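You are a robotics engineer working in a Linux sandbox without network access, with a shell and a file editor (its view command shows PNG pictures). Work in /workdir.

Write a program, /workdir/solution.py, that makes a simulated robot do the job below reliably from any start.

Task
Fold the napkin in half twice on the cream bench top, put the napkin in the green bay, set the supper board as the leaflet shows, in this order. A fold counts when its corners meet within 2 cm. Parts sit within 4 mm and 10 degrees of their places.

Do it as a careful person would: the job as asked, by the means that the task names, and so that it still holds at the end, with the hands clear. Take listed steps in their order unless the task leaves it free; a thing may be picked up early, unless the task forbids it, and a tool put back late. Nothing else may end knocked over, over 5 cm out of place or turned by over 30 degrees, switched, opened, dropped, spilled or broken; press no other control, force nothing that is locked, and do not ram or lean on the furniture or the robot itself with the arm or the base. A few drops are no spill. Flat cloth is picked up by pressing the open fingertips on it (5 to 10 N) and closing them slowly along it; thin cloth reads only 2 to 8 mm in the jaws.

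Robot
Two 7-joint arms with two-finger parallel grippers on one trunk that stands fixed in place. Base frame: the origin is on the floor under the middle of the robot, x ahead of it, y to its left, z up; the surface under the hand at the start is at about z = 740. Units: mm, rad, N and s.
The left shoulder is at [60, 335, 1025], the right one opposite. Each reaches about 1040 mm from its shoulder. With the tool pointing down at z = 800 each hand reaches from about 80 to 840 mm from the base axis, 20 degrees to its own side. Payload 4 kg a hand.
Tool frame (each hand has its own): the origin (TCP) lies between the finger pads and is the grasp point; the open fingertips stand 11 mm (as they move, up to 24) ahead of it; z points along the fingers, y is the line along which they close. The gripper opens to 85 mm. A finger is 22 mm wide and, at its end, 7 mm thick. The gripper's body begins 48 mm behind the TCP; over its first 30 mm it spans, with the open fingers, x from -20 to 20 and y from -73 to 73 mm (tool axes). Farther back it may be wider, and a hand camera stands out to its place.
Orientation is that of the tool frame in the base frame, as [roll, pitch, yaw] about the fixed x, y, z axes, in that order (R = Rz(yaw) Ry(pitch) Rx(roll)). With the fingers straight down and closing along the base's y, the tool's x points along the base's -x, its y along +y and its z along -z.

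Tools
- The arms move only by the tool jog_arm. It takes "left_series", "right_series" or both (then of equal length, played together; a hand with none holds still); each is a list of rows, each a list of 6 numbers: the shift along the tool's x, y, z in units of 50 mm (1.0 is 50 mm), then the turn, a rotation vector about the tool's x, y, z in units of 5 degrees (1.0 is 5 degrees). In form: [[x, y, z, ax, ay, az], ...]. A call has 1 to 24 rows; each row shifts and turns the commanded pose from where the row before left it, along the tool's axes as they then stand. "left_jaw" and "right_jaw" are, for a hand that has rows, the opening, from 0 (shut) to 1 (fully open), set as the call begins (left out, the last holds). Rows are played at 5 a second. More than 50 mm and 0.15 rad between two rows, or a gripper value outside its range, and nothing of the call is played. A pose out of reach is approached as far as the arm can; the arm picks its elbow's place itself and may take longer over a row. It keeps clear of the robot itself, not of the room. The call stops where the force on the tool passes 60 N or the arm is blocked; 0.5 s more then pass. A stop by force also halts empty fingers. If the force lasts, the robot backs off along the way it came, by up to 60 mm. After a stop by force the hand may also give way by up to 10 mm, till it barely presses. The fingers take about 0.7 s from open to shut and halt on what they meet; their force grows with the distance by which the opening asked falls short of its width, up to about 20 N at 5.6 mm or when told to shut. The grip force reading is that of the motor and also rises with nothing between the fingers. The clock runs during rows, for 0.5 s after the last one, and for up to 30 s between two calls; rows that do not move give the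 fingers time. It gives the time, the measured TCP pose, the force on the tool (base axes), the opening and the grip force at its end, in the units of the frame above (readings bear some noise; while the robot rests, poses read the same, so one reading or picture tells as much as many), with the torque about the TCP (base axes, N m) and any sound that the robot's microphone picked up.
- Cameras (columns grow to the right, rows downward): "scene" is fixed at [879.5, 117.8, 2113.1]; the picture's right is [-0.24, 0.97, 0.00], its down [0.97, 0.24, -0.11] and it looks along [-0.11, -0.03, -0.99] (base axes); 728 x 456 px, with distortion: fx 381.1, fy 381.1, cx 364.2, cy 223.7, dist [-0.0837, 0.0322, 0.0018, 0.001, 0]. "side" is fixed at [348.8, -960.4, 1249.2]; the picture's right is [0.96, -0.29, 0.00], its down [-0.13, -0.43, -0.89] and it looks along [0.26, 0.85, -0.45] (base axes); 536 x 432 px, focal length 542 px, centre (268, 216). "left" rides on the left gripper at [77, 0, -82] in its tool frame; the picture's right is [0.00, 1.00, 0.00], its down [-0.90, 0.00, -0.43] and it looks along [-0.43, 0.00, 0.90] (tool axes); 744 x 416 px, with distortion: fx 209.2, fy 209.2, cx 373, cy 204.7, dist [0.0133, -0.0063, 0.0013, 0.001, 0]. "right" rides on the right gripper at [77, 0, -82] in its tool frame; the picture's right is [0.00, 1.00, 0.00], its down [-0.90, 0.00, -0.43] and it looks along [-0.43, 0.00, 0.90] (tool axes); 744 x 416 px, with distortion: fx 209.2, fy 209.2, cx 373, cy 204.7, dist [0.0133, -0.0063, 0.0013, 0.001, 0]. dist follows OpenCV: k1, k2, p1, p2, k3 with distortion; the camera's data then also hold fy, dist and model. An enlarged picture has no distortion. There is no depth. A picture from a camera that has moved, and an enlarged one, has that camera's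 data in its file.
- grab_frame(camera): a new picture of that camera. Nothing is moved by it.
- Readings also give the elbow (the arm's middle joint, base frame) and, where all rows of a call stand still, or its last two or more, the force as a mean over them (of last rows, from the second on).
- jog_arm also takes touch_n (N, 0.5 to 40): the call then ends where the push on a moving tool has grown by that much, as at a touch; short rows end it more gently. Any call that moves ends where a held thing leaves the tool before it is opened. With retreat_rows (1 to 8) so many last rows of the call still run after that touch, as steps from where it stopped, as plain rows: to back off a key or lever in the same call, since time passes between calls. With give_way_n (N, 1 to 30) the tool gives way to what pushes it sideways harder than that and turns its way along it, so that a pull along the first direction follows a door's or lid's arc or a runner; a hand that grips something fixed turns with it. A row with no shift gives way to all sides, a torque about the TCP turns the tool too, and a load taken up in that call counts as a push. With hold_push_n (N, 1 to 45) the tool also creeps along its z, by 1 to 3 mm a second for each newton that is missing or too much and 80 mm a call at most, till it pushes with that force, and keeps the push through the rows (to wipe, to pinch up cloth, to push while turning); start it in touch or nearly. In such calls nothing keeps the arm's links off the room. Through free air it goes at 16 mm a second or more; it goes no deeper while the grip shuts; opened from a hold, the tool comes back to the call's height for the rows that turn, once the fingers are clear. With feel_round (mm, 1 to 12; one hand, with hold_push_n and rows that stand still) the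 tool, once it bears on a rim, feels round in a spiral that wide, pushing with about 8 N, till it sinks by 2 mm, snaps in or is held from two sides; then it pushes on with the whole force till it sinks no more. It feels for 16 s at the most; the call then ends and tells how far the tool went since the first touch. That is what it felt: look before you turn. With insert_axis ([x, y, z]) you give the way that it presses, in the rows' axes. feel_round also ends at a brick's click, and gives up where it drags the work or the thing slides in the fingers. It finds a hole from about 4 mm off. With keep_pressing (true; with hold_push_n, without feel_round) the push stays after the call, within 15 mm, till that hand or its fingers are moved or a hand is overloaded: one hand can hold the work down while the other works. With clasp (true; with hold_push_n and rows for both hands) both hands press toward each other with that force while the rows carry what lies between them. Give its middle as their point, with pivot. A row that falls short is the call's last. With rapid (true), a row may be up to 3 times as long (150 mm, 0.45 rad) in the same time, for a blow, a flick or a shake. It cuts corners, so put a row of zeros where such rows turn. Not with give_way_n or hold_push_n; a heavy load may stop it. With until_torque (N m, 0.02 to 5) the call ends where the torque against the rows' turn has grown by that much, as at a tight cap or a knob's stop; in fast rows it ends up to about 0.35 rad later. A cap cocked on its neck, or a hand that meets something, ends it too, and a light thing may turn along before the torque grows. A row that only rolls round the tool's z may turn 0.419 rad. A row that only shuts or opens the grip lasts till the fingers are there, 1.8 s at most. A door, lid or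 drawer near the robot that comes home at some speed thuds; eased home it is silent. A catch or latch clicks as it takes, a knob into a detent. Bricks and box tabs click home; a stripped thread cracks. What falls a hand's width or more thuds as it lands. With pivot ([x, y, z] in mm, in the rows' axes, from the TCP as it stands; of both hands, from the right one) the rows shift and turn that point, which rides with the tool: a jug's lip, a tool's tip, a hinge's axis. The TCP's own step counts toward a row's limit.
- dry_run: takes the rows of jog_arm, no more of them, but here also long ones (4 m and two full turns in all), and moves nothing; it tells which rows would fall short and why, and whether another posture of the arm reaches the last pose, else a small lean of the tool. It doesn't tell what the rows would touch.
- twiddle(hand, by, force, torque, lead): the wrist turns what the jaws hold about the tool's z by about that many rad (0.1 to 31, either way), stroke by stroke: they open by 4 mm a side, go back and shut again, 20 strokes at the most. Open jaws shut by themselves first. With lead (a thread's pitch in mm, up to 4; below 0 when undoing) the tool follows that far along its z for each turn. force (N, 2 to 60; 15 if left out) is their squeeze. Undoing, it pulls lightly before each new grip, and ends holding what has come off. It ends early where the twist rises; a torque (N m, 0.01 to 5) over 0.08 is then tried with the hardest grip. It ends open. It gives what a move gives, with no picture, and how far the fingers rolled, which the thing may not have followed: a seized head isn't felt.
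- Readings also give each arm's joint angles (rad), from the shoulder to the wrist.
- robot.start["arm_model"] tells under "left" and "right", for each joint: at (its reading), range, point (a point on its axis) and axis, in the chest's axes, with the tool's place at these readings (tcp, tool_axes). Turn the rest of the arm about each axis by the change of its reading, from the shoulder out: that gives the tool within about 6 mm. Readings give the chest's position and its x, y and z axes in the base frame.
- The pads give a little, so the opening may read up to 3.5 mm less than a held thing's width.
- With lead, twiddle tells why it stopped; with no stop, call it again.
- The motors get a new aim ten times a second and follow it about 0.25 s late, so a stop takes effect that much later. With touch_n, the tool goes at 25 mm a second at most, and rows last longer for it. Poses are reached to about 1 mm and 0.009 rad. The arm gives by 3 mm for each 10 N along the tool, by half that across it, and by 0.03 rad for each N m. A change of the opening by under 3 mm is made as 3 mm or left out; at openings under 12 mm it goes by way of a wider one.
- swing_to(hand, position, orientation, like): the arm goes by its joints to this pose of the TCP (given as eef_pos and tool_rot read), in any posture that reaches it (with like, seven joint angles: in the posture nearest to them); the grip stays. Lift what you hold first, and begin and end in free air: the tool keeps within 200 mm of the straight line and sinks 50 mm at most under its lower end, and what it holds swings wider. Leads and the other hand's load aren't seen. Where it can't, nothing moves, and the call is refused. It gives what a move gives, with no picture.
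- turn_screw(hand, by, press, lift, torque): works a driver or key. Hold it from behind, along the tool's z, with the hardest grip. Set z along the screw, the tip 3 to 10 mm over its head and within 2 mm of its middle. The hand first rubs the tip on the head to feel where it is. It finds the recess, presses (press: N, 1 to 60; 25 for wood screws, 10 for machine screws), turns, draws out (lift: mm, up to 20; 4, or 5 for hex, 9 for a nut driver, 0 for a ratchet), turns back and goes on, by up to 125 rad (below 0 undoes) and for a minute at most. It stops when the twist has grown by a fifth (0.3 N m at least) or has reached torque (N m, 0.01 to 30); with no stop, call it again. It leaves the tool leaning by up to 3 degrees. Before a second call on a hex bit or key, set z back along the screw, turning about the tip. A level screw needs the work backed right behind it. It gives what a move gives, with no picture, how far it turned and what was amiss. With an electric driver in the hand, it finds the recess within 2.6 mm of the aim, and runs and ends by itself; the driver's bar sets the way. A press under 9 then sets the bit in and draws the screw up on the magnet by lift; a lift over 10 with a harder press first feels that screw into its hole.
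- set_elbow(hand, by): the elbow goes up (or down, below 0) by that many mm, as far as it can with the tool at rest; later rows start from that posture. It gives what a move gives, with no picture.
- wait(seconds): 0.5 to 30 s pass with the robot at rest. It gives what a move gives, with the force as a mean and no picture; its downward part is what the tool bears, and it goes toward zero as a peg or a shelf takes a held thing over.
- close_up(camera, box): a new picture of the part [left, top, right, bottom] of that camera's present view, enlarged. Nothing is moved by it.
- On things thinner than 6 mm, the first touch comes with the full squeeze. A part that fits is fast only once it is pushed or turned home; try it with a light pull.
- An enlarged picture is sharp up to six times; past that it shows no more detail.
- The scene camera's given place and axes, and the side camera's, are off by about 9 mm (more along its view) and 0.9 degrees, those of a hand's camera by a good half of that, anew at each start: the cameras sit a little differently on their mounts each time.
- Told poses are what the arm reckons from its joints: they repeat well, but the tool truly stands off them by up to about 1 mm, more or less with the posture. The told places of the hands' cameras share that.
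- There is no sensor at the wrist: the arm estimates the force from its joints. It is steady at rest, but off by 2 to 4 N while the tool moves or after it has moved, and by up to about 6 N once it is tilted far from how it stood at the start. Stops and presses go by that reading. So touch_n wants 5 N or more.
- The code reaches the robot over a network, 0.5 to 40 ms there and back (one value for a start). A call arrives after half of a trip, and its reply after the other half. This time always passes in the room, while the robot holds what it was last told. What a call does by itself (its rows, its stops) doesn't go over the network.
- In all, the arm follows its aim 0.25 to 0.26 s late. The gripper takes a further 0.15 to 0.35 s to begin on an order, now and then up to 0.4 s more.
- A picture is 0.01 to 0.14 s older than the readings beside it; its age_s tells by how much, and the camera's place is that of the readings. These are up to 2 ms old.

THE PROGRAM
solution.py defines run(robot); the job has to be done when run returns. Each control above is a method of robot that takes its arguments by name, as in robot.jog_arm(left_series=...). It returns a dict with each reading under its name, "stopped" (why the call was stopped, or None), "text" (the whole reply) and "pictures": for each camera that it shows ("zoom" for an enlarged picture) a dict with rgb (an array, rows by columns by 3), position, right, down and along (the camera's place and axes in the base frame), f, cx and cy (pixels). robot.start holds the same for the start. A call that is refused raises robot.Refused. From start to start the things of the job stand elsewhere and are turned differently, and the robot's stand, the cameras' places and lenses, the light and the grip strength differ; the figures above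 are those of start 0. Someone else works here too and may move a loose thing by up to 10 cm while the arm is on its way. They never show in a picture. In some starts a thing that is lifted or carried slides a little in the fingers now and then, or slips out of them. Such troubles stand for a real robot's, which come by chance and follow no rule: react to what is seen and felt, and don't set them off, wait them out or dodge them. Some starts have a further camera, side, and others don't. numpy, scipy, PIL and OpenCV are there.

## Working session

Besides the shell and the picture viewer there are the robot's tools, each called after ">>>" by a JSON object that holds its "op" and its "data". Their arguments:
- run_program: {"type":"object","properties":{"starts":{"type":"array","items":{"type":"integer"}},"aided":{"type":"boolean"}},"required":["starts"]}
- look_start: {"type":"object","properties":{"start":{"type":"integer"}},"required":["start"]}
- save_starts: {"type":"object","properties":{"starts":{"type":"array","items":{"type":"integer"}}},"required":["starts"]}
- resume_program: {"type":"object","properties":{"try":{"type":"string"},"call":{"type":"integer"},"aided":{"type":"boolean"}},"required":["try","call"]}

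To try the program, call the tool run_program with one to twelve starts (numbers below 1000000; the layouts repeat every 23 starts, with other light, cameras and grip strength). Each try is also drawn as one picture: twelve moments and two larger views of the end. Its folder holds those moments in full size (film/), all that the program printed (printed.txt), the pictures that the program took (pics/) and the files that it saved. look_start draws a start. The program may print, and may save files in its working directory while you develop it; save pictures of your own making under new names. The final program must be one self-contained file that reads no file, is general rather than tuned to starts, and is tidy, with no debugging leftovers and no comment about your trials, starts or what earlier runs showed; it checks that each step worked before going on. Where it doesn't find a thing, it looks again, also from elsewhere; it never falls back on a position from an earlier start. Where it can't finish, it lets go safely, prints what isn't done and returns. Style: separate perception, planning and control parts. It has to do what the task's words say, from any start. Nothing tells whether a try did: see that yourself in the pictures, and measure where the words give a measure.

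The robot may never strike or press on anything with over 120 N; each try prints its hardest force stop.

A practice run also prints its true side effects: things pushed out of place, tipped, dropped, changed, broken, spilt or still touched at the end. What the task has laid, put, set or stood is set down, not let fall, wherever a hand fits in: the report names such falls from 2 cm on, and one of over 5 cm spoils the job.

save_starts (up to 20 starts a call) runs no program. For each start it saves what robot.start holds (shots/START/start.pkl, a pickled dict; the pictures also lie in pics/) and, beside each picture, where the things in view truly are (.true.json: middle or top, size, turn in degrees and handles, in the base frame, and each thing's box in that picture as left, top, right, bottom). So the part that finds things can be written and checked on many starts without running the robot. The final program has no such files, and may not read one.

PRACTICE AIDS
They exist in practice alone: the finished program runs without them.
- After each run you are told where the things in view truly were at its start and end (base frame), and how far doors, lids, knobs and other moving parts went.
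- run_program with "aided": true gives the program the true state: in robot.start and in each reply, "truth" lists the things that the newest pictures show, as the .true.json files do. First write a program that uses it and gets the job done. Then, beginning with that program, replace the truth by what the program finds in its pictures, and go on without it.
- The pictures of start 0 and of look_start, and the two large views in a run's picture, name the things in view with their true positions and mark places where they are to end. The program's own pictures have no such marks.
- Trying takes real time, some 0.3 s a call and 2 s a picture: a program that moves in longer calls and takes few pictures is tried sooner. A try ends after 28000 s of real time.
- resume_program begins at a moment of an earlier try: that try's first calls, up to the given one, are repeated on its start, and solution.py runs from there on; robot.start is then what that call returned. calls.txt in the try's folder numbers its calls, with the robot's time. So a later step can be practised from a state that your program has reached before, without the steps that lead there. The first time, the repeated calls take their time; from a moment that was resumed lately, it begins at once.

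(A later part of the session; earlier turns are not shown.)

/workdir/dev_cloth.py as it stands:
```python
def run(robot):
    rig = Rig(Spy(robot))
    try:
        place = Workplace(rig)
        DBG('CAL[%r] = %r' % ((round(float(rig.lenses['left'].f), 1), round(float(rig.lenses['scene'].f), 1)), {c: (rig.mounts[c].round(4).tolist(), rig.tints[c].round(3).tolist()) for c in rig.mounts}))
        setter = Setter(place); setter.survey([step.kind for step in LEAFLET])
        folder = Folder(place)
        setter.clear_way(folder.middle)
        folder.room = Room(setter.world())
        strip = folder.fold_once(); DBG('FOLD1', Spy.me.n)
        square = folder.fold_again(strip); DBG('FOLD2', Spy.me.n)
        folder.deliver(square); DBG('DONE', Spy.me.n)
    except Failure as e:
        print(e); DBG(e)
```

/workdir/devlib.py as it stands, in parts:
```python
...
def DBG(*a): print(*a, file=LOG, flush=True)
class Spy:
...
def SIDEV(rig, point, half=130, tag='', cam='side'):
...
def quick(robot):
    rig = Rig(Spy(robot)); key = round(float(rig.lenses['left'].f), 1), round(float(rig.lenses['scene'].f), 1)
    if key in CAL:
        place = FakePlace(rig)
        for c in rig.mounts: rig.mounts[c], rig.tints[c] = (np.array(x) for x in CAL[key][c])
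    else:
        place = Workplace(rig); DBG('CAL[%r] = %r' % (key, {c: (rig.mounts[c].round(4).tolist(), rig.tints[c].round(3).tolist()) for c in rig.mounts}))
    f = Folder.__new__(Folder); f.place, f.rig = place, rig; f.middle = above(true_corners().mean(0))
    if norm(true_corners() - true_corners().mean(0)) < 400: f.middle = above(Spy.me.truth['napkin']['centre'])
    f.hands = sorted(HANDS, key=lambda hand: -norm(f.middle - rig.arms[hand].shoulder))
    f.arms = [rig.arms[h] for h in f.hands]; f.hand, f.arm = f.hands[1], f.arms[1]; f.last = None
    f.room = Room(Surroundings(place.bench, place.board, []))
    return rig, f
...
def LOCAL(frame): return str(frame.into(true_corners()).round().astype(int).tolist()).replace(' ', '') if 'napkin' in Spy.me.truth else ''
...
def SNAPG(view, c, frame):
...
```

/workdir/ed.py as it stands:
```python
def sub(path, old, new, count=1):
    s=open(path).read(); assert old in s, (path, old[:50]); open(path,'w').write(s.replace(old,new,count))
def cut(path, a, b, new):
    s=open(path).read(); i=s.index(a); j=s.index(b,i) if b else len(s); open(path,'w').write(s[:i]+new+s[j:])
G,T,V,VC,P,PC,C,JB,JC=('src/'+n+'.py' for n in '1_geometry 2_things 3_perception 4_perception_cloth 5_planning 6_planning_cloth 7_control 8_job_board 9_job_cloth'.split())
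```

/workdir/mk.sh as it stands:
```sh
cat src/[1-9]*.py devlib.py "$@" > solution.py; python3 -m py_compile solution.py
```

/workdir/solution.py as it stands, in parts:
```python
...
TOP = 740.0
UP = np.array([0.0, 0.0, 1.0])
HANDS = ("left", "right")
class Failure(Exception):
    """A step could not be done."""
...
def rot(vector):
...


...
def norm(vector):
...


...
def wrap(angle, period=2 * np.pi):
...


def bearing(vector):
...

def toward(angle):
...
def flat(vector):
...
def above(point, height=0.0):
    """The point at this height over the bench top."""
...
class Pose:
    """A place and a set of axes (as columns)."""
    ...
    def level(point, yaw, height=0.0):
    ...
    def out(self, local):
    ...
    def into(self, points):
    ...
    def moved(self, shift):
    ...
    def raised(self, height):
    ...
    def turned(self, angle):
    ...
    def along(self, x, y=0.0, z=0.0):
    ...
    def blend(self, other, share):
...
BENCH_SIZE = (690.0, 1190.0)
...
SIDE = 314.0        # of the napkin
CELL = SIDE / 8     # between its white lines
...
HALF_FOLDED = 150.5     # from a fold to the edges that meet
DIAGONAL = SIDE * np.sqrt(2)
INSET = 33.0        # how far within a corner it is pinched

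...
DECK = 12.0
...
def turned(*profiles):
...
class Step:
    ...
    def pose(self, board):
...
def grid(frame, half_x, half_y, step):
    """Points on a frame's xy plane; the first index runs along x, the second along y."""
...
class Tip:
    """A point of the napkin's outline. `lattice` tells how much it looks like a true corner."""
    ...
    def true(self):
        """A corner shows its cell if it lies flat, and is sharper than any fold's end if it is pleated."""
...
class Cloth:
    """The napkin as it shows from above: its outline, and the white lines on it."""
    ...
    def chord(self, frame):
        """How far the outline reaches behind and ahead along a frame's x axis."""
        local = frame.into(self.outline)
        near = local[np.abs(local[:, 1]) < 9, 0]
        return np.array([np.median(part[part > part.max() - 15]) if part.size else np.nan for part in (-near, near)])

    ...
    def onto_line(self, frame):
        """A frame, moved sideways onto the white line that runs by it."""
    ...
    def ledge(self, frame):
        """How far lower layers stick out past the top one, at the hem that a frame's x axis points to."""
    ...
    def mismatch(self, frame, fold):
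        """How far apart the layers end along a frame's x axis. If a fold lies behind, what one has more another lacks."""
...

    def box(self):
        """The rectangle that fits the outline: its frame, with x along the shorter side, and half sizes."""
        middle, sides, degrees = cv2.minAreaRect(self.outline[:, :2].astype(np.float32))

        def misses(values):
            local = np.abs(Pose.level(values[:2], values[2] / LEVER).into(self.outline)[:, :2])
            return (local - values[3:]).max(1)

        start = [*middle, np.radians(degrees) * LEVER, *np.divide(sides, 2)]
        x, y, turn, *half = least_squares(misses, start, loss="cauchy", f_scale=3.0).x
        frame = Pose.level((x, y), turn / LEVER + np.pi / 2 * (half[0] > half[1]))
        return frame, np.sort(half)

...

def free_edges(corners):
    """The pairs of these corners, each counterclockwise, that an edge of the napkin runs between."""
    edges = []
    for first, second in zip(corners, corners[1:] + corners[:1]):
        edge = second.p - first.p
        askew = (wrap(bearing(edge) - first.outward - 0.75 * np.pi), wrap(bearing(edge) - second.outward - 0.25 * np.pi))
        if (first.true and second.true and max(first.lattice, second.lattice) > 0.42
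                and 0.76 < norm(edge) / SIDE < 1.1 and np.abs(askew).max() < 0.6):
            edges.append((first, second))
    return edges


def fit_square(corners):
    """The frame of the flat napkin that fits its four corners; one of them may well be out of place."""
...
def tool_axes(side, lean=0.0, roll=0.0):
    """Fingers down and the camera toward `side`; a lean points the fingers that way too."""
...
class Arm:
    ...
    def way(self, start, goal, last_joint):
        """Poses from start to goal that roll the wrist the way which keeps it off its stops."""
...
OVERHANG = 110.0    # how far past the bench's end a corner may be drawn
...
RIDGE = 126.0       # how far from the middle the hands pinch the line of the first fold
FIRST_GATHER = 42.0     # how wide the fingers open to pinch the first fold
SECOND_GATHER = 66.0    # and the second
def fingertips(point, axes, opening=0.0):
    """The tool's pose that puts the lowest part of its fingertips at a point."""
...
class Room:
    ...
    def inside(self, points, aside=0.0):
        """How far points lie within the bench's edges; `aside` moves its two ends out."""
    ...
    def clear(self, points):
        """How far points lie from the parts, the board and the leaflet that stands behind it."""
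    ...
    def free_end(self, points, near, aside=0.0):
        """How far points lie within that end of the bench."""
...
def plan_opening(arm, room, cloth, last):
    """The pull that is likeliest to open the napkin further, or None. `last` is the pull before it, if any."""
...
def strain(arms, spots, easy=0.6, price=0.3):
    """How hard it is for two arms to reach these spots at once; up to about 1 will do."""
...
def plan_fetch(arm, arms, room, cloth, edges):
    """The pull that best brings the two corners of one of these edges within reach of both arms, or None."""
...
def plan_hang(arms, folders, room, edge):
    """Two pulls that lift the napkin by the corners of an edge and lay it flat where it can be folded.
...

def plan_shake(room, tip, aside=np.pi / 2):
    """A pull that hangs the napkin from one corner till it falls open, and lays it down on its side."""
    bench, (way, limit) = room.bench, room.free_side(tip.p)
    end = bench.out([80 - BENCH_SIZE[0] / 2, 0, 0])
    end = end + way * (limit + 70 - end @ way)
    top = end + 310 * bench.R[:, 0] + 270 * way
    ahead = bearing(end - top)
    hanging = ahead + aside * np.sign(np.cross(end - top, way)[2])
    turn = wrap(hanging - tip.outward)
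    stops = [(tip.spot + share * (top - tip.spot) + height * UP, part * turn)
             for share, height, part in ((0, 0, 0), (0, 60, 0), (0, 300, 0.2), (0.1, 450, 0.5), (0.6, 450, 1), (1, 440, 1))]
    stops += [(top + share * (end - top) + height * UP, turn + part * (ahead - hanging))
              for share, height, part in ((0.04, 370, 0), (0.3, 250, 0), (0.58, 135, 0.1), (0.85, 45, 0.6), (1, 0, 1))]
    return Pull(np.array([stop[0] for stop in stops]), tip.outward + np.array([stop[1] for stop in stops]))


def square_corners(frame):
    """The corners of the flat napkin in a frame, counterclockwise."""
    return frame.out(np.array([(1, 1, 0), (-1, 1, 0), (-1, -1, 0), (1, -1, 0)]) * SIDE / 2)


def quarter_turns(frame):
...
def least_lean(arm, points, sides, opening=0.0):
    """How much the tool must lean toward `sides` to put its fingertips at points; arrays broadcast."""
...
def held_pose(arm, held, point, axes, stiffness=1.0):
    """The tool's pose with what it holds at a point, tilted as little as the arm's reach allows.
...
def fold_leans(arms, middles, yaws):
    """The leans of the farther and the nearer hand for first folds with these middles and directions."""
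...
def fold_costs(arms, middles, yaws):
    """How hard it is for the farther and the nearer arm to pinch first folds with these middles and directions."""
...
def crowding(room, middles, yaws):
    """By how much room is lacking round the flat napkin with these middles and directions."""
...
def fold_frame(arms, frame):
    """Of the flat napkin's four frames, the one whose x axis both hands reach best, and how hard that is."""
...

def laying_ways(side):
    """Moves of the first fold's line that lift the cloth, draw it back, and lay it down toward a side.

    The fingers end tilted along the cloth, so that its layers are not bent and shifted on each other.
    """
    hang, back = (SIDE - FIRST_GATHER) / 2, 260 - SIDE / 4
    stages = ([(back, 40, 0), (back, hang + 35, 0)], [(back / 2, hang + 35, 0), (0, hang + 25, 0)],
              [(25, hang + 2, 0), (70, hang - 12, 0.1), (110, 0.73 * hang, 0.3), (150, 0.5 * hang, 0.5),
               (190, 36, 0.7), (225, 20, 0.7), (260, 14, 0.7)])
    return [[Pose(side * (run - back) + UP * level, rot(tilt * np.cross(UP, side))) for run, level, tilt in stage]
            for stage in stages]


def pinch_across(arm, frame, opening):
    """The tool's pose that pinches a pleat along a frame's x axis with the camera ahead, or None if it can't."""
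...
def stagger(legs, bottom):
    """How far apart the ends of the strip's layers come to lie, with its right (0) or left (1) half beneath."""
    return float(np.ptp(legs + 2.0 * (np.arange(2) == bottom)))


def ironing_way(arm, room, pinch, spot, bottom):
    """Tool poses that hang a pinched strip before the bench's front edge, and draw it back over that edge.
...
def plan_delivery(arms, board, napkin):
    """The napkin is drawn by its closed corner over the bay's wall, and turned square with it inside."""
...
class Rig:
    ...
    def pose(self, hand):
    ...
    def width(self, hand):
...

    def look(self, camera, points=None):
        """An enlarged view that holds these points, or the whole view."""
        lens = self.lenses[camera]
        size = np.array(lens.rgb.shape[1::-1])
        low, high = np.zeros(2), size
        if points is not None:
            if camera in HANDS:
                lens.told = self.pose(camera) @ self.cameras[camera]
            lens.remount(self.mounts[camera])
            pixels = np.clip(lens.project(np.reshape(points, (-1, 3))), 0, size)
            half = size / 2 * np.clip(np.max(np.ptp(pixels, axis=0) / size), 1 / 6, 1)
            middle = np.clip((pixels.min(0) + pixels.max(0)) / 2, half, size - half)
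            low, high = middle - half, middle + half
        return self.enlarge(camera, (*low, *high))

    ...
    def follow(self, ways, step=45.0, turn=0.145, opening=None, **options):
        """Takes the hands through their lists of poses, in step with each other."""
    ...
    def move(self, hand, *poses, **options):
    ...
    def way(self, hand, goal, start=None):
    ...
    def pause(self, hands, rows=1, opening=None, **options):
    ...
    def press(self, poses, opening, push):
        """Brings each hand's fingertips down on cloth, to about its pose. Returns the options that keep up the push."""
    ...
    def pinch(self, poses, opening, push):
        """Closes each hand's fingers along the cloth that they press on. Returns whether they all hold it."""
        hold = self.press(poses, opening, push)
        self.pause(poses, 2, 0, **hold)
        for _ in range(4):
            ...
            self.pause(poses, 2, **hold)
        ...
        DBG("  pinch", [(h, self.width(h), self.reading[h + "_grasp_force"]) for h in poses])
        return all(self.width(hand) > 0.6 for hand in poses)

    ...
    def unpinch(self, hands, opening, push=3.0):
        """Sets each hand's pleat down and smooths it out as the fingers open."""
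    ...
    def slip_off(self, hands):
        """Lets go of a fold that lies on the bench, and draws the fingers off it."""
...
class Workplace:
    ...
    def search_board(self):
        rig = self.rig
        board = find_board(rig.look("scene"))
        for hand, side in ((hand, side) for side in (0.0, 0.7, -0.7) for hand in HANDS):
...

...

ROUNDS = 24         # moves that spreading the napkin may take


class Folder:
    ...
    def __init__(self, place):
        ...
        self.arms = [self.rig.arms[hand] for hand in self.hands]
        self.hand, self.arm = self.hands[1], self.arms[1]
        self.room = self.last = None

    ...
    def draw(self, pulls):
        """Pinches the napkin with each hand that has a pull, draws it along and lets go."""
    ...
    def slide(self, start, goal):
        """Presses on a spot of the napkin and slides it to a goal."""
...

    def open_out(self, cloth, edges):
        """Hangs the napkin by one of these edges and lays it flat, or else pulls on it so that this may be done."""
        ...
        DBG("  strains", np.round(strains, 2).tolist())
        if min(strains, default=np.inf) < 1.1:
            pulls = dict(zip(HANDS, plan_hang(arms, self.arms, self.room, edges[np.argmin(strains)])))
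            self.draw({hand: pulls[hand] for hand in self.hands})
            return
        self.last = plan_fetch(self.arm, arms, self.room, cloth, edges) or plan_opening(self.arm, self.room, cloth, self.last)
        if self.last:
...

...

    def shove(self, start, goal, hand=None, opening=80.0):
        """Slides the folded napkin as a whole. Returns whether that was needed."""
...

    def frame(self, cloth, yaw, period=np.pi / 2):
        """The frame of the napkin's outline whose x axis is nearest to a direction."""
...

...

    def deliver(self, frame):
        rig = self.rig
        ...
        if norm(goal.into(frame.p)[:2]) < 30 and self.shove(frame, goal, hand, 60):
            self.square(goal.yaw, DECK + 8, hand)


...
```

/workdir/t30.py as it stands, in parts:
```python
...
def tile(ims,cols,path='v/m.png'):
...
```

View /workdir/v/m.png

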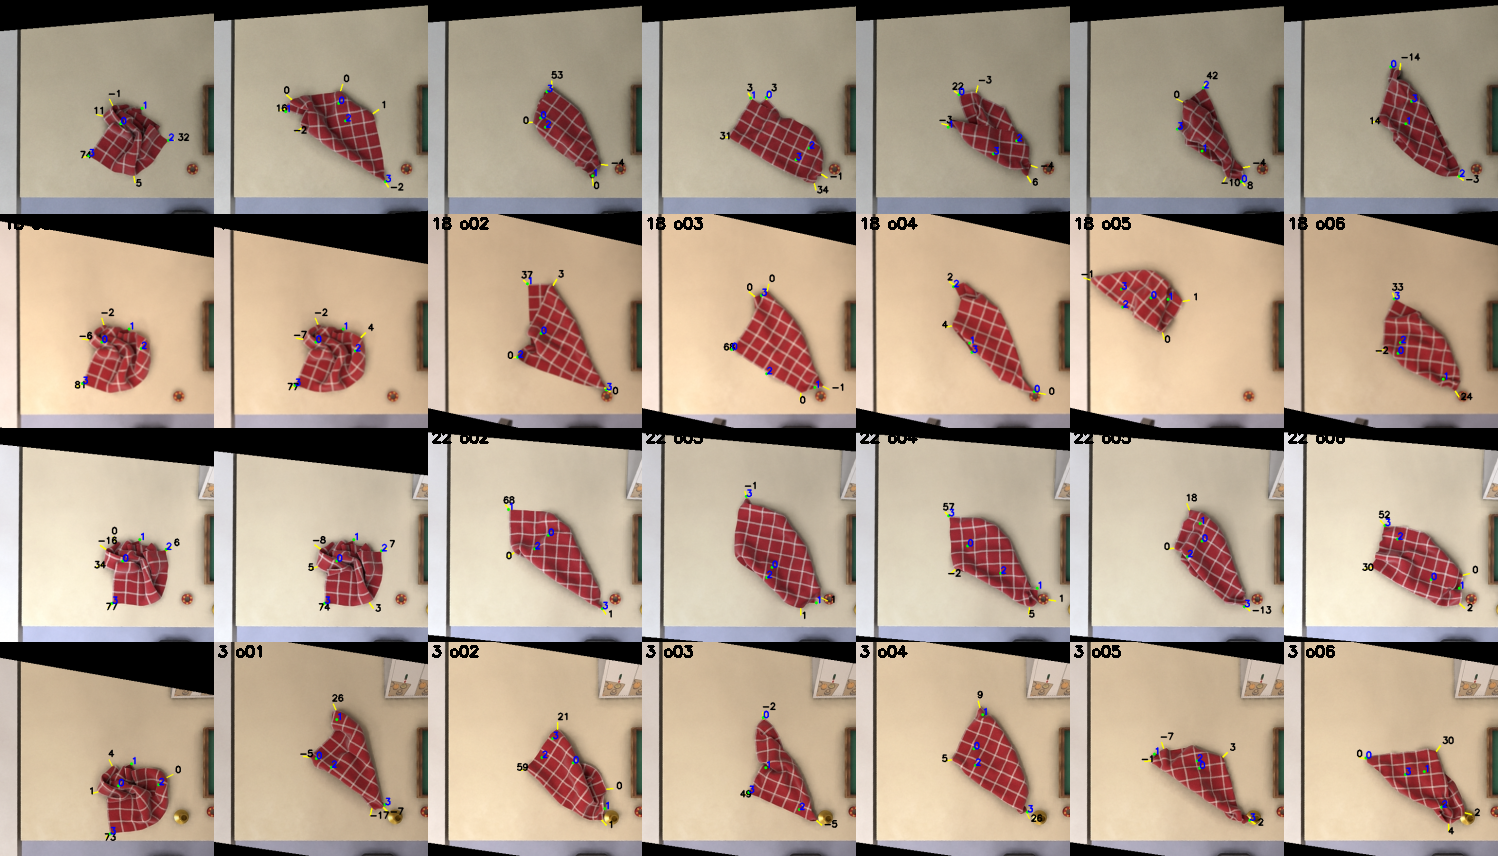

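```bash
cd /workdir
cp -r src src_077; python3 - <<'EOF'
from ed import *
cut(PC,"def plan_shake(","def square_corners(frame):","")
sub(PC,"FIRST_GATHER = 42.0 ","FIRST_GATHER = 52.0 ")
sub(PC,"def laying_ways(side):",'''def places(room, frame, clearance):
    """Middles and directions all over the free end of the bench, and what it costs to take a frame there."""
    middles = grid(room.bench, *np.divide(BENCH_SIZE, 2), 18).reshape(-1, 3)
    middles = middles[room.free_end(middles, frame.p) > clearance]
    turns = np.tile(np.radians(np.arange(-180, 180, 7.5)), len(middles))
    middles = np.repeat(middles, 48, 0)
    return middles, frame.yaw + turns, np.linalg.norm(middles - frame.p, axis=1) / 700 + 0.15 * np.abs(turns)


def plan_berth(arms, room, frame):
    """A frame near that of the flat napkin in which both hands can fold it."""
    middles, yaws, costs = places(room, frame, 100)
    yaws = np.where(np.abs(yaws - frame.yaw) < 0.8, yaws, frame.yaw)
    best = np.argmin(costs + fold_costs(arms, middles, yaws) + 0.02 * crowding(room, middles, yaws))
    return Pose.level(middles[best], yaws[best])


def plan_slide(corners, frame, goal):
    """Where to press on the flat napkin, and where to slide that spot, to bring it nearer to a goal.

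    Only outward slides keep it flat. It is taken to follow as a rigid sheet would.
    """
    options = []
    for tip, askew, length in product(corners, np.radians(np.arange(-45, 46, 15)), range(20, 91, 10)):
        start, spoke = above(tip.p - 28 * toward(tip.outward)), bearing(tip.p - frame.p)
        turn = length * np.sin(askew) / (0.62 * DIAGONAL)
        middle = frame.p + length * (np.cos(askew) * toward(spoke) + 0.3 * np.sin(askew) * toward(spoke + np.pi / 2))
        rest = np.hypot(norm(flat(goal.p - middle)), DIAGONAL / 2 * wrap(goal.yaw - frame.yaw - turn, np.pi / 2))
        options.append((rest + 25 * (not tip.true), start, start + length * toward(spoke + askew)))
    return min(options, key=lambda option: option[0])[1:]


def plan_unfolding(arms, room, frame):
    """A frame for the strip in which the left and the right hand both reach the corners of its open edge."""
    middles, yaws, costs = places(room, frame, SIDE / 2 + 5)
    spots = [middles + 52 * toward(yaws) + side * 130 * toward(yaws + np.pi / 2) for side in (-1, 1)]
    best = np.argmin(costs + strain(arms, spots) + np.maximum(np.abs(wrap(yaws - room.bench.yaw - np.pi)) - 0.5, 0))
    return Pose.level(middles[best], yaws[best], frame.p[2] - TOP)


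def turning_way(arm, frame, leg, reach):
    """The pinch on the hem of the square's top leaf, and the tool poses that turn that leaf over like a page."""
    spot = above(frame.out([-8, leg * (reach - 25), 0]))
    side = arm.outward(spot) + wrap(frame.yaw - arm.outward(spot), np.pi)
    pinch = fingertips(spot, tool_axes(side, float(least_lean(arm, spot, np.array(side)))))
    back = -leg * frame.R[:, 1]
    stops = ((10, 40, 0), (55, 92, 0.1), (125, 118, 0.3), (195, 95, 0.6), (245, 50, 0.9), (280, 24, 1.0))
    return pinch.raised(8), [held_pose(arm, pinch.into(spot), spot + run * back + level * UP,
                                       rot(tilt * np.cross(UP, back)) @ pinch.R) for run, level, tilt in stops]


def laying_ways(side):''')
sub(PC,'stages = ([(back, 40, 0), (back, hang + 35, 0)], [(back / 2, hang + 35, 0), (0, hang + 25, 0)],','stages = ([(back, 35, 0)], [(back, hang + 35, 0), (back / 2, hang + 35, 0), (0, hang + 25, 0)],')
sub(PC,"legs + 2.0 * (np.arange(2) == bottom)","legs + 4.0 * (np.arange(2) == bottom)")
sub(VC,"    def box(self):",'''    def open_corner(self, frame, leg):
        """The frames, just within a corner of the folded napkin, that point to its two hems.

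        The corner lies ahead along a frame's x axis, and to its left if `leg` is 1, else to its right.
        """
        for _ in range(2):
            frame = frame.along(self.chord(frame)[1] - 26)
            frame = frame.along(0, leg * (self.chord(frame.turned(leg * np.pi / 2))[1] - 26))
        return frame, frame.turned(leg * np.pi / 2)

    def gap(self, frame, leg, folds):
        """How far apart the napkin's own corners lie at such a corner, after so many folds."""
        first, second = self.open_corner(frame, leg)
        return float(np.hypot(self.mismatch(first, True), self.mismatch(second, folds > 1)))

    def top_corner(self, frame, leg):
        """The tip of the top layer at such a corner."""
        hems = self.open_corner(frame, leg)
        point = hems[0].p + sum((26 - np.nan_to_num(self.ledge(hem))) * hem.R[:, 0] for hem in hems)
        return Tip(point, frame.yaw + leg * np.pi / 4, np.pi / 2, 1.0)

    def askew(self, *sides):
        """By how much its outline differs from a rectangle with these sides, the shorter first."""
        frame, half = self.box()
        misses = (np.abs(frame.into(self.outline)[:, :2]) - half).max(1)
        return float(max(np.abs(2 * half - sides).max(), np.percentile(np.abs(misses), 90)))

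    def box(self):''')
sub(VC,"        near = local[np.abs(local[:, 1]) < 9, 0]\n        return np.array([np.median(part[part > part.max() - 15]) if part.size else np.nan for part in (-near, near)])",
"        near = local[np.abs(local[:, 1]) < 9, 0]\n        return np.array([np.median(part[part > part.max() - 15]) if part.size else 0.0 for part in (-near, near)])")
sub(T,"DIAGONAL = SIDE * np.sqrt(2)\n","STRIP = (HALF_FOLDED, 308.0)\nSQUARE = (HALF_FOLDED, HALF_FOLDED)\nDIAGONAL = SIDE * np.sqrt(2)\n")

cut(JC,"    def open_out(self, cloth, edges):","    def shove(self",'''    def hang(self, edge):
        """Lifts the napkin by the two corners of an edge and lays it out flat."""
        pulls = dict(zip(HANDS, plan_hang(self.pair, self.arms, self.room, edge)))
        self.draw({hand: pulls[hand] for hand in self.hands})

    def open_out(self, cloth, edges):
        """Hangs the napkin by one of these edges, or else pulls on it so that this may be done."""
        strains = [strain(self.pair, [tip.spot for tip in edge]) + 9 * (min(self.room.inside(tip.spot, OVERHANG + 40) for tip in edge) < 10)
                   for edge in edges]
        DBG("  strains", np.round(strains, 2).tolist())
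        if min(strains, default=np.inf) < 1.1:
            self.hang(edges[np.argmin(strains)])
            return
        self.last = plan_fetch(self.arm, self.pair, self.room, cloth, edges) or plan_opening(self.arm, self.room, cloth, self.last)
        if self.last:
            self.draw({self.hand: self.last})

    def spread(self):
        """Lays the napkin out flat where both hands can fold it. Returns the last look and the frame of the fold.

        Once it lies about flat, its corners are slid out to a square. A corner may stay tucked
        under: it falls open when the napkin is lifted for the fold.
        """
        tried = []
        for _ in range(ROUNDS):
            cloth = self.look()
            corners = cloth.corners()
            frame = fit_square(corners)
            goals = square_corners(frame)
            spokes = (goals - frame.p) / (DIAGONAL / 2)
            lacks = np.linalg.norm(goals - [above(tip.p) for tip in corners], axis=1)
            line, effort = fold_frame(self.arms, frame)
            DBG("  corners", "".join("T" if tip.true else "-" for tip in corners), np.round([np.degrees(tip.angle) for tip in corners]), lacks.round(), round(effort, 2), cloth.chord(line).round(), cloth.chord(line.turned(np.pi / 2)).round())
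            about_flat = cloth.share > 0.66 and np.sort(lacks)[2] < 70 and lacks.max() < 110
            if about_flat and effort > 1.6:
                berth = min((plan_berth(self.arms, self.room, each) for each in quarter_turns(frame)),
                            key=lambda each: fold_frame(self.arms, each)[1] + norm(each.p - frame.p) / 700)
                DBG("  berth", self.place.bench.into(berth.p)[:2], self.place.bench.into(frame.p)[:2], round(np.degrees(wrap(berth.yaw - frame.yaw, np.pi / 2))))
                self.slide(*plan_slide(corners, frame, berth))
                continue
            if about_flat:
                tries = np.array([sum(each @ spoke > 0.7 for each in tried) for spoke in spokes])
                wanted = (lacks > np.choose(tries, (14, 24, 34, np.inf), mode="clip")) & (lacks < [90 if tip.true else 70 for tip in corners])
                needs = lacks * wanted * (self.room.inside(goals - 30 * spokes, OVERHANG + 40) > 8)
                if needs.any():
                    index = needs.argmax()
                    DBG("  slide", index)
                    self.slide(corners[index].p - 24 * toward(corners[index].outward), goals[index] - 18 * spokes[index])
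                    tried.append(spokes[index])
                    continue
                if np.sort(lacks)[2] < 45 and cloth.share > 0.82 and cloth.chord(line).min() > 138:
                    return cloth, line
            self.open_out(cloth, free_edges(corners, about_flat))
            tried = []
        raise Failure("the napkin could not be spread out")

''')
sub(JC,"        self.hand, self.arm = self.hands[1], self.arms[1]\n","        self.pair = [self.rig.arms[hand] for hand in HANDS]\n        self.hand, self.arm = self.hands[1], self.arms[1]\n")
sub(VC,'''def free_edges(corners):
    """The pairs of these corners, each counterclockwise, that an edge of the napkin runs between."""''','''def free_edges(corners, about_flat):
    """The pairs of these corners, each counterclockwise, that an edge of the napkin runs between."""''')
sub(VC,"""        if (first.true and second.true and max(first.lattice, second.lattice) > 0.42
                and 0.76 < norm(edge) / SIDE < 1.1 and np.abs(askew).max() < 0.6):""","""        plain = first.true and second.true and max(first.lattice, second.lattice) > 0.42
        if (plain or about_flat) and 0.76 < norm(edge) / SIDE < 1.1 and np.abs(askew).max() < 0.6:""")
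sub(JC,"""        if min(strains, default=np.inf) < 1.1:
            self.hang(edges[np.argmin(strains)])
            return
""","""        if min(strains, default=np.inf) < 1.1:
            doubts = [sum(not tip.true for tip in edge) for edge in edges]
            self.hang(edges[np.argmin(np.where(np.less(strains, 1.1), np.add(strains, doubts), np.inf))])
            return
""")
cut(JC,"    def frame(self, cloth, yaw, period","    def deliver(self",'''    def locate(self, yaw, height=5.0, hand=None):
        """Looks at the folded napkin. Returns the frame of its outline whose x axis is nearest to a direction."""
        frame = self.look(height, (420, 540) if height < 6 else (340, 480), hand).box()[0]
        return Pose.level(frame.p, yaw + wrap(frame.yaw - yaw, np.pi / 2), height)

    def bring(self, frame, goal):
        """Slides the folded napkin till it lies about in a frame. Returns its frame then."""
        for _ in range(3):
            if norm(flat(goal.p - frame.p)) < 25 and abs(wrap(goal.yaw - frame.yaw)) < 0.2:
                break
            self.shove(frame, goal, opening=70)
            frame = self.locate(goal.yaw, frame.p[2] - TOP)
        return frame

    def take_line(self, cloth, frame):
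        """Pinches both ends of the white line along a frame's x axis.

        Returns each hand's pleat, with x along the line, and the pose that it pinches in.
        """
        marks = []
        for sign, reach in zip((-1, 1), cloth.chord(frame)):
            cross = cloth.onto_line(frame.along(sign * (reach - 36)).turned(np.pi / 2)).turned(-np.pi / 2)
            marks.append(cloth.onto_line(cross.along(sign * (RIDGE - 3 * CELL))).p)
        yaw = bearing(marks[1] - marks[0])
        leans = fold_leans(self.arms, above(np.mean(marks, 0)), np.array(yaw))
        pinches = [fingertips(above(mark), tool_axes(yaw, float(lean))) for mark, lean in zip(marks, leans)]
        DBG("  spots", frame.into(marks)[:, :2].round().tolist(), np.degrees(leans), LOCAL(Pose.level(np.mean(marks, 0), yaw)))
        self.rig.pleat(dict(zip(self.hands, pinches)), FIRST_GATHER)
        return [Pose.level(mark, yaw) for mark in marks], pinches

    def fold_once(self):
        """Makes the first fold. Returns the strip's frame, with x from its closed edge to its open one, or None.

        Both hands pinch up the fold's line, draw it taut and lay the hanging cloth down.
        """
        rig = self.rig
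        cloth, frame = self.spread()
        DBG("SPREAD", Spy.me.n)
        side = np.sign(frame.into(self.arm.shoulder)[1])
        pleats, pinches = self.take_line(cloth, frame)
        line = pleats[0].blend(pleats[1], 0.5)
        slack = np.clip(2 * RIDGE + 2 - norm(pleats[1].p - pleats[0].p), 0, 24)
        spots = [pleat.along(sign * slack / 2).p for pleat, sign in zip(pleats, (-1, 1))]
        for stage, moves in enumerate(laying_ways(side * line.R[:, 1])):
            if stage < 2 and not rig.holds(*HANDS):
                rig.unpinch(self.hands, FIRST_GATHER + 6, 5)
                return None
            rig.follow({hand: [held_pose(arm, pinch.into(pleat.p), spot + move.p, move.R @ pinch.R, 4) for move in moves]
                        for hand, arm, pleat, spot, pinch in zip(self.hands, self.arms, pleats, spots, pinches)},
                       step=(12, 22, 16)[stage], turn=0.08)
            rig.pause(HANDS, 2)
            DBG("  at", [rig.width(h) for h in self.hands], stage and SIDEV(rig, above(frame.p + moves[-1].p, 70 if stage < 2 else 20), 240), LOCAL(line))
        rig.slip_off(HANDS)
        self.middle = frame.p
        strip = self.locate(line.yaw - side * np.pi / 2)
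        DBG("FOLD1", Spy.me.n, LOCAL(line))
        return strip

    def strip_flaw(self, frame):
        """By how much the strip, as last seen, is out of true."""
        flaws = [self.cloth.gap(frame, leg, 1) for leg in (-1, 1)] + [self.cloth.askew(*STRIP)]
        DBG("  flaw1", np.round(flaws), LOCAL(frame))
        return max(flaws)

    def open_strip(self, frame):
        """Undoes the first fold, by the corners of the strip's top layer."""
        if self.cloth.askew(*STRIP) < 60:
            DBG("UNDO1", Spy.me.n)
            frame = self.bring(frame, plan_unfolding(self.pair, self.room, frame))
            self.hang([self.cloth.top_corner(frame, leg) for leg in (-1, 1)])

    def smooth_strip(self, frame):
        """Presses on both ends of the strip and draws them apart till it lies flat. Returns its frame."""
        for stroke in range(4):
            frame = self.locate(frame.yaw)
            outward = self.arms[0].outward(frame.p)
            line = Pose.level(frame.out([25, 0, 0]), outward + wrap(frame.yaw + np.pi / 2 - outward, np.pi))
            reaches = self.cloth.chord(line)
            DBG("  smooth", reaches, LOCAL(frame))
            if stroke == 3 or not 150 < reaches.sum() < STRIP[1] - 6:
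                return frame
            leans = fold_leans(self.arms, line.p, np.array(line.yaw))
            hold = self.rig.press({hand: fingertips(line.out([x, 0, 4]), tool_axes(line.yaw, float(lean)), 64)
                                   for hand, x, lean in zip(self.hands, (28 - reaches[0], reaches[1] - 28), leans)}, 64, 5)
            shift = (SIDE + 16 - reaches.sum()) / 2 * line.R[:, 0]
            self.rig.follow({hand: [self.rig.pose(hand).moved(sign * shift)] for hand, sign in zip(self.hands, (-1, 1))},
                            step=6, **hold)
            self.rig.follow({hand: [self.rig.pose(hand).raised(70)] for hand in HANDS})

    def take_strip(self, frame):
        """Pinches the strip across its middle and lifts it a little.

        Returns the pleat's frame, the pinch, and how far the legs then reach: those of the upper and
        the lower layer, to the right and the left. The lower shows only where it is the longer.
        """
        rig, hand, cloth = self.rig, self.hand, self.cloth
        marks = [cloth.onto_line(frame.along(x)).p for x in (-45, 55)]
        X, SECOND_GATHER = VARIANT()
        line = Pose.level(marks[0] + (X + 45) / 100 * (marks[1] - marks[0]), bearing(marks[1] - marks[0]), 3)
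        pinch = pinch_across(self.arm, line, SECOND_GATHER)
        DBG("  strip", X, SECOND_GATHER, frame.into(line.p)[:2], round(np.degrees(wrap(line.yaw - frame.yaw))), LOCAL(line))
        if rig.pleat({hand: pinch}, SECOND_GATHER):
            rig.move(hand, pinch.raised(62), step=12)
            rig.pause([hand], 2)
        if not rig.holds(hand):
            return line, pinch, np.full((2, 2), np.nan)
        view = rig.look(hand)
        cloth = Cloth(view, line, 200)
        DBG(SNAPG(view, cloth, line))
        hems = [line.along(57 - X).turned(side * np.pi / 2) for side in (-1, 1)]
        reaches, ledges = np.array([(cloth.chord(hem)[1], cloth.ledge(hem)) for hem in hems]).T
        upper = reaches - np.maximum(ledges, 0)
        lower = np.where(ledges > 3, reaches, np.minimum(upper + 6 - ledges[::-1], reaches))
        DBG("  lifted", rig.width(hand), upper.round(), lower.round(), NOTCH(cloth, line), LOCAL(line))
        return line, pinch, np.array([upper, lower])

    def fold_again(self, frame, allowed):
        """Makes the second fold. Returns the square's frame, or None if the strip is left as it is.

        The square's x axis is the strip's. `self.leg` tells whether its other hem lies to the left or the right.
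        """
        rig, hand = self.rig, self.hand
        for more in range(5):
            if pinch_across(self.arm, frame.along(30), SECOND_GATHER) is None or not self.can_smooth(frame):
                frame = self.bring(frame, plan_strip(self.arms, self.room, frame))
            line, pinch, legs = self.take_strip(frame)
            bottom = min((0, 1), key=lambda half: stagger(legs, half))
            if stagger(legs, bottom) < allowed + more:
                break
            rig.move(hand, pinch.raised(20), step=12)
            rig.unpinch([hand], SECOND_GATHER + 6, 7)
            frame = self.smooth_strip(frame)
            if self.strip_flaw(frame) > allowed + 4:
                return frame, False
        else:
            return frame, False
        poses, yaw = ironing_way(self.arm, self.room, pinch, above(line.p), bottom)
        rig.move(hand, pinch.raised(SIDE / 2), step=25)
        rig.move(hand, *rig.way(hand, poses[0]), step=25, turn=0.12)
        rig.move(hand, poses[1], step=20, turn=0.1)
        rig.pause([hand], 2)
        DBG("  hang", bottom, rig.width(hand), round(norm(rig.pose(hand).p - poses[1].p)), SIDEV(rig, poses[1].p - 50 * UP, 220))
        rig.move(hand, *poses[2:], step=16)
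        rig.slip_off([hand])
        self.middle, self.leg = above(poses[-1].p - SIDE / 5 * self.place.bench.R[:, 0]), 1 - 2 * bottom
        frame = self.locate(yaw, 8)
        DBG("FOLD2", Spy.me.n, LOCAL(frame))
        return frame, True

    def can_smooth(self, frame):
        yaws = frame.yaw + np.array([0.5, -0.5]) * np.pi
        return fold_costs(self.arms, np.tile(above(frame.p), (2, 1)), yaws).min() < 1.8

    def square_flaw(self, frame):
        """By how much the twice folded napkin, as last seen, is out of true."""
        flaws = self.cloth.gap(frame, self.leg, 2), self.cloth.askew(*SQUARE)
        DBG("  flaw2", np.round(flaws), LOCAL(frame))
        return max(flaws)

    def open_square(self, frame):
        """Undoes the second fold. Returns the strip's frame."""
        rig, hand, leg = self.rig, self.hand, self.leg
        DBG("UNDO2", Spy.me.n)
        strip = plan_strip(self.arms, self.room, frame)
        for opening in (34, 28, 40):
            frame = self.bring(frame, strip.along(0, leg * SIDE / 4))
            hem = frame.turned(leg * np.pi / 2)
            pinch, poses = turning_way(self.arm, frame, leg, self.cloth.chord(hem)[1] - np.nan_to_num(self.cloth.ledge(hem)))
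            if rig.pinch({hand: pinch}, opening, 5):
                rig.move(hand, *poses[:3], step=18)
                DBG("  page", rig.width(hand), SIDEV(rig, above(frame.p, 60), 200), LOCAL(frame))
                rig.move(hand, *poses[3:], step=18)
                DBG("  page", rig.width(hand), SIDEV(rig, above(strip.p, 20), 240), LOCAL(frame))
            rig.slip_off([hand])
            self.middle = strip.p
            frame = self.locate(frame.yaw, 8)
            if self.cloth.askew(*SQUARE) > 35:
                break
        return self.smooth_strip(frame)

    def fold(self):
        """Folds the napkin twice, and opens again what comes out badly. Returns the square's frame."""
        strip = None
        for attempt in range(ATTEMPTS):
            allowed = 11 + 0.6 * attempt
            strip = strip or self.fold_once()
            if strip is None:
                continue
            frame, folded = self.fold_again(strip, allowed) if self.strip_flaw(strip) < allowed else (strip, False)
            if not folded:
                strip = self.open_strip(frame)
            elif self.square_flaw(frame) < allowed + 3 and not FORCE():
                return frame
            else:
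                strip = self.open_square(frame)
        raise Failure("the napkin's corners could not be made to meet")

    def apex(self, frame):
        """A square's frame, turned so that x points to its closed corner."""
        return frame.turned(np.pi + self.leg * np.pi / 4)

    def square(self, apex, height=8.0, hand=None):
        """The folded napkin's frame, with x toward the corner that is nearest to a direction."""
        return self.locate(apex + np.pi / 4, height, hand).turned(-np.pi / 4)

''')
sub(JC,"ROUNDS = 24         # moves that spreading the napkin may take\n","ROUNDS = 30         # moves that spreading the napkin may take\nATTEMPTS = 8        # folds that may come out badly\n")
sub(JC,"""        rig = self.rig
        plan = plan_delivery(""","""        rig, frame = self.rig, self.apex(frame)
        plan = plan_delivery(""")
sub(JC,"""            self.square(goal.yaw, DECK + 8, hand)
""","""            frame = self.square(goal.yaw, DECK + 8, hand)
        DBG("  flaw3", round(self.cloth.gap(frame.turned(np.pi - self.leg * np.pi / 4), self.leg, 2)))
""")
sub(JC,"self.room = self.last = None","self.room = self.last = self.cloth = self.leg = None")
sub(PC,"def turning_way(",'''def plan_strip(arms, room, frame):
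    """A frame for the strip in which the nearer hand can pinch it across, and both can press on its ends."""
    middles, yaws, costs = places(room, frame, 110)
    turned_away = np.maximum(np.abs(wrap(yaws - arms[1].outward(middles))) - 2.0, 0)
    ends = np.array([middles + x * toward(yaws) + y * toward(yaws + np.pi / 2) for x in (-75, 75) for y in (-154, 0, 154)])
    crowded = np.maximum(-np.minimum(room.clear(ends) - 30, room.inside(ends) - 5).min(0), 0)
    best = np.argmin(costs + 5 * turned_away + 0.03 * crowded + least_lean(arms[1], middles + 30 * toward(yaws), yaws)
                     + np.min([fold_costs(arms, middles, yaws + side * np.pi / 2) for side in (-1, 1)], 0))
    return Pose.level(middles[best], yaws[best], frame.p[2] - TOP)


def turning_way(''')
sub(C,"    def look(self, camera, points=None):",'''    def holds(self, *hands):
        """Whether there is cloth between the shut fingers of all these hands."""
        return all(self.width(hand) > 0.6 for hand in hands)

    def look(self, camera, points=None):''')
sub(C,"return all(self.width(hand) > 0.6 for hand in poses)","return self.holds(*poses)",2)
EOF
cat >> devlib.py <<'EOF'
RNG = np.random.default_rng(int(time.time() * 1e3) % 9999) if 0 else None
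NV = [0]
def VARIANT():
    NV[0] += 1; k = (NV[0] + int(abs(Spy.me.start['left_eef_pos'][0]) * 10)) % 4
    return ((20, 66), (32, 56), (32, 66), (20, 56))[k]
NF = [1]
def FORCE():
    NF[0] -= 1; return NF[0] >= 0
def NOTCH(cloth, line):
    q = line.into(cloth.outline); q = q[q[:, 0] > 10]
    try: return round(np.median(q[(np.abs(q[:, 1]) > 40) & (np.abs(q[:, 1]) < 70), 0]) - q[np.abs(q[:, 1]) < 35, 0].min())
    except Exception: return -99
EOF
sed -i 's/^RNG = .*$//' devlib.py; sed -i 's/f.hand, f.arm = f.hands\[1\], f.arms\[1\]; f.last = None/f.hand, f.arm = f.hands[1], f.arms[1]; f.last = None; f.pair = [rig.arms[h] for h in HANDS]/' devlib.py
python3 - <<'EOF'
from ed import *
sub('dev_cloth.py',"""        strip = folder.fold_once(); DBG('FOLD1', Spy.me.n)
        square = folder.fold_again(strip); DBG('FOLD2', Spy.me.n)
        folder.deliver(square)""","""        folder.deliver(folder.fold())""")
EOF
sh mk.sh dev_cloth.py; python3 -m pyflakes solution.py 2>/dev/null | head
```

```text
(no output)
```

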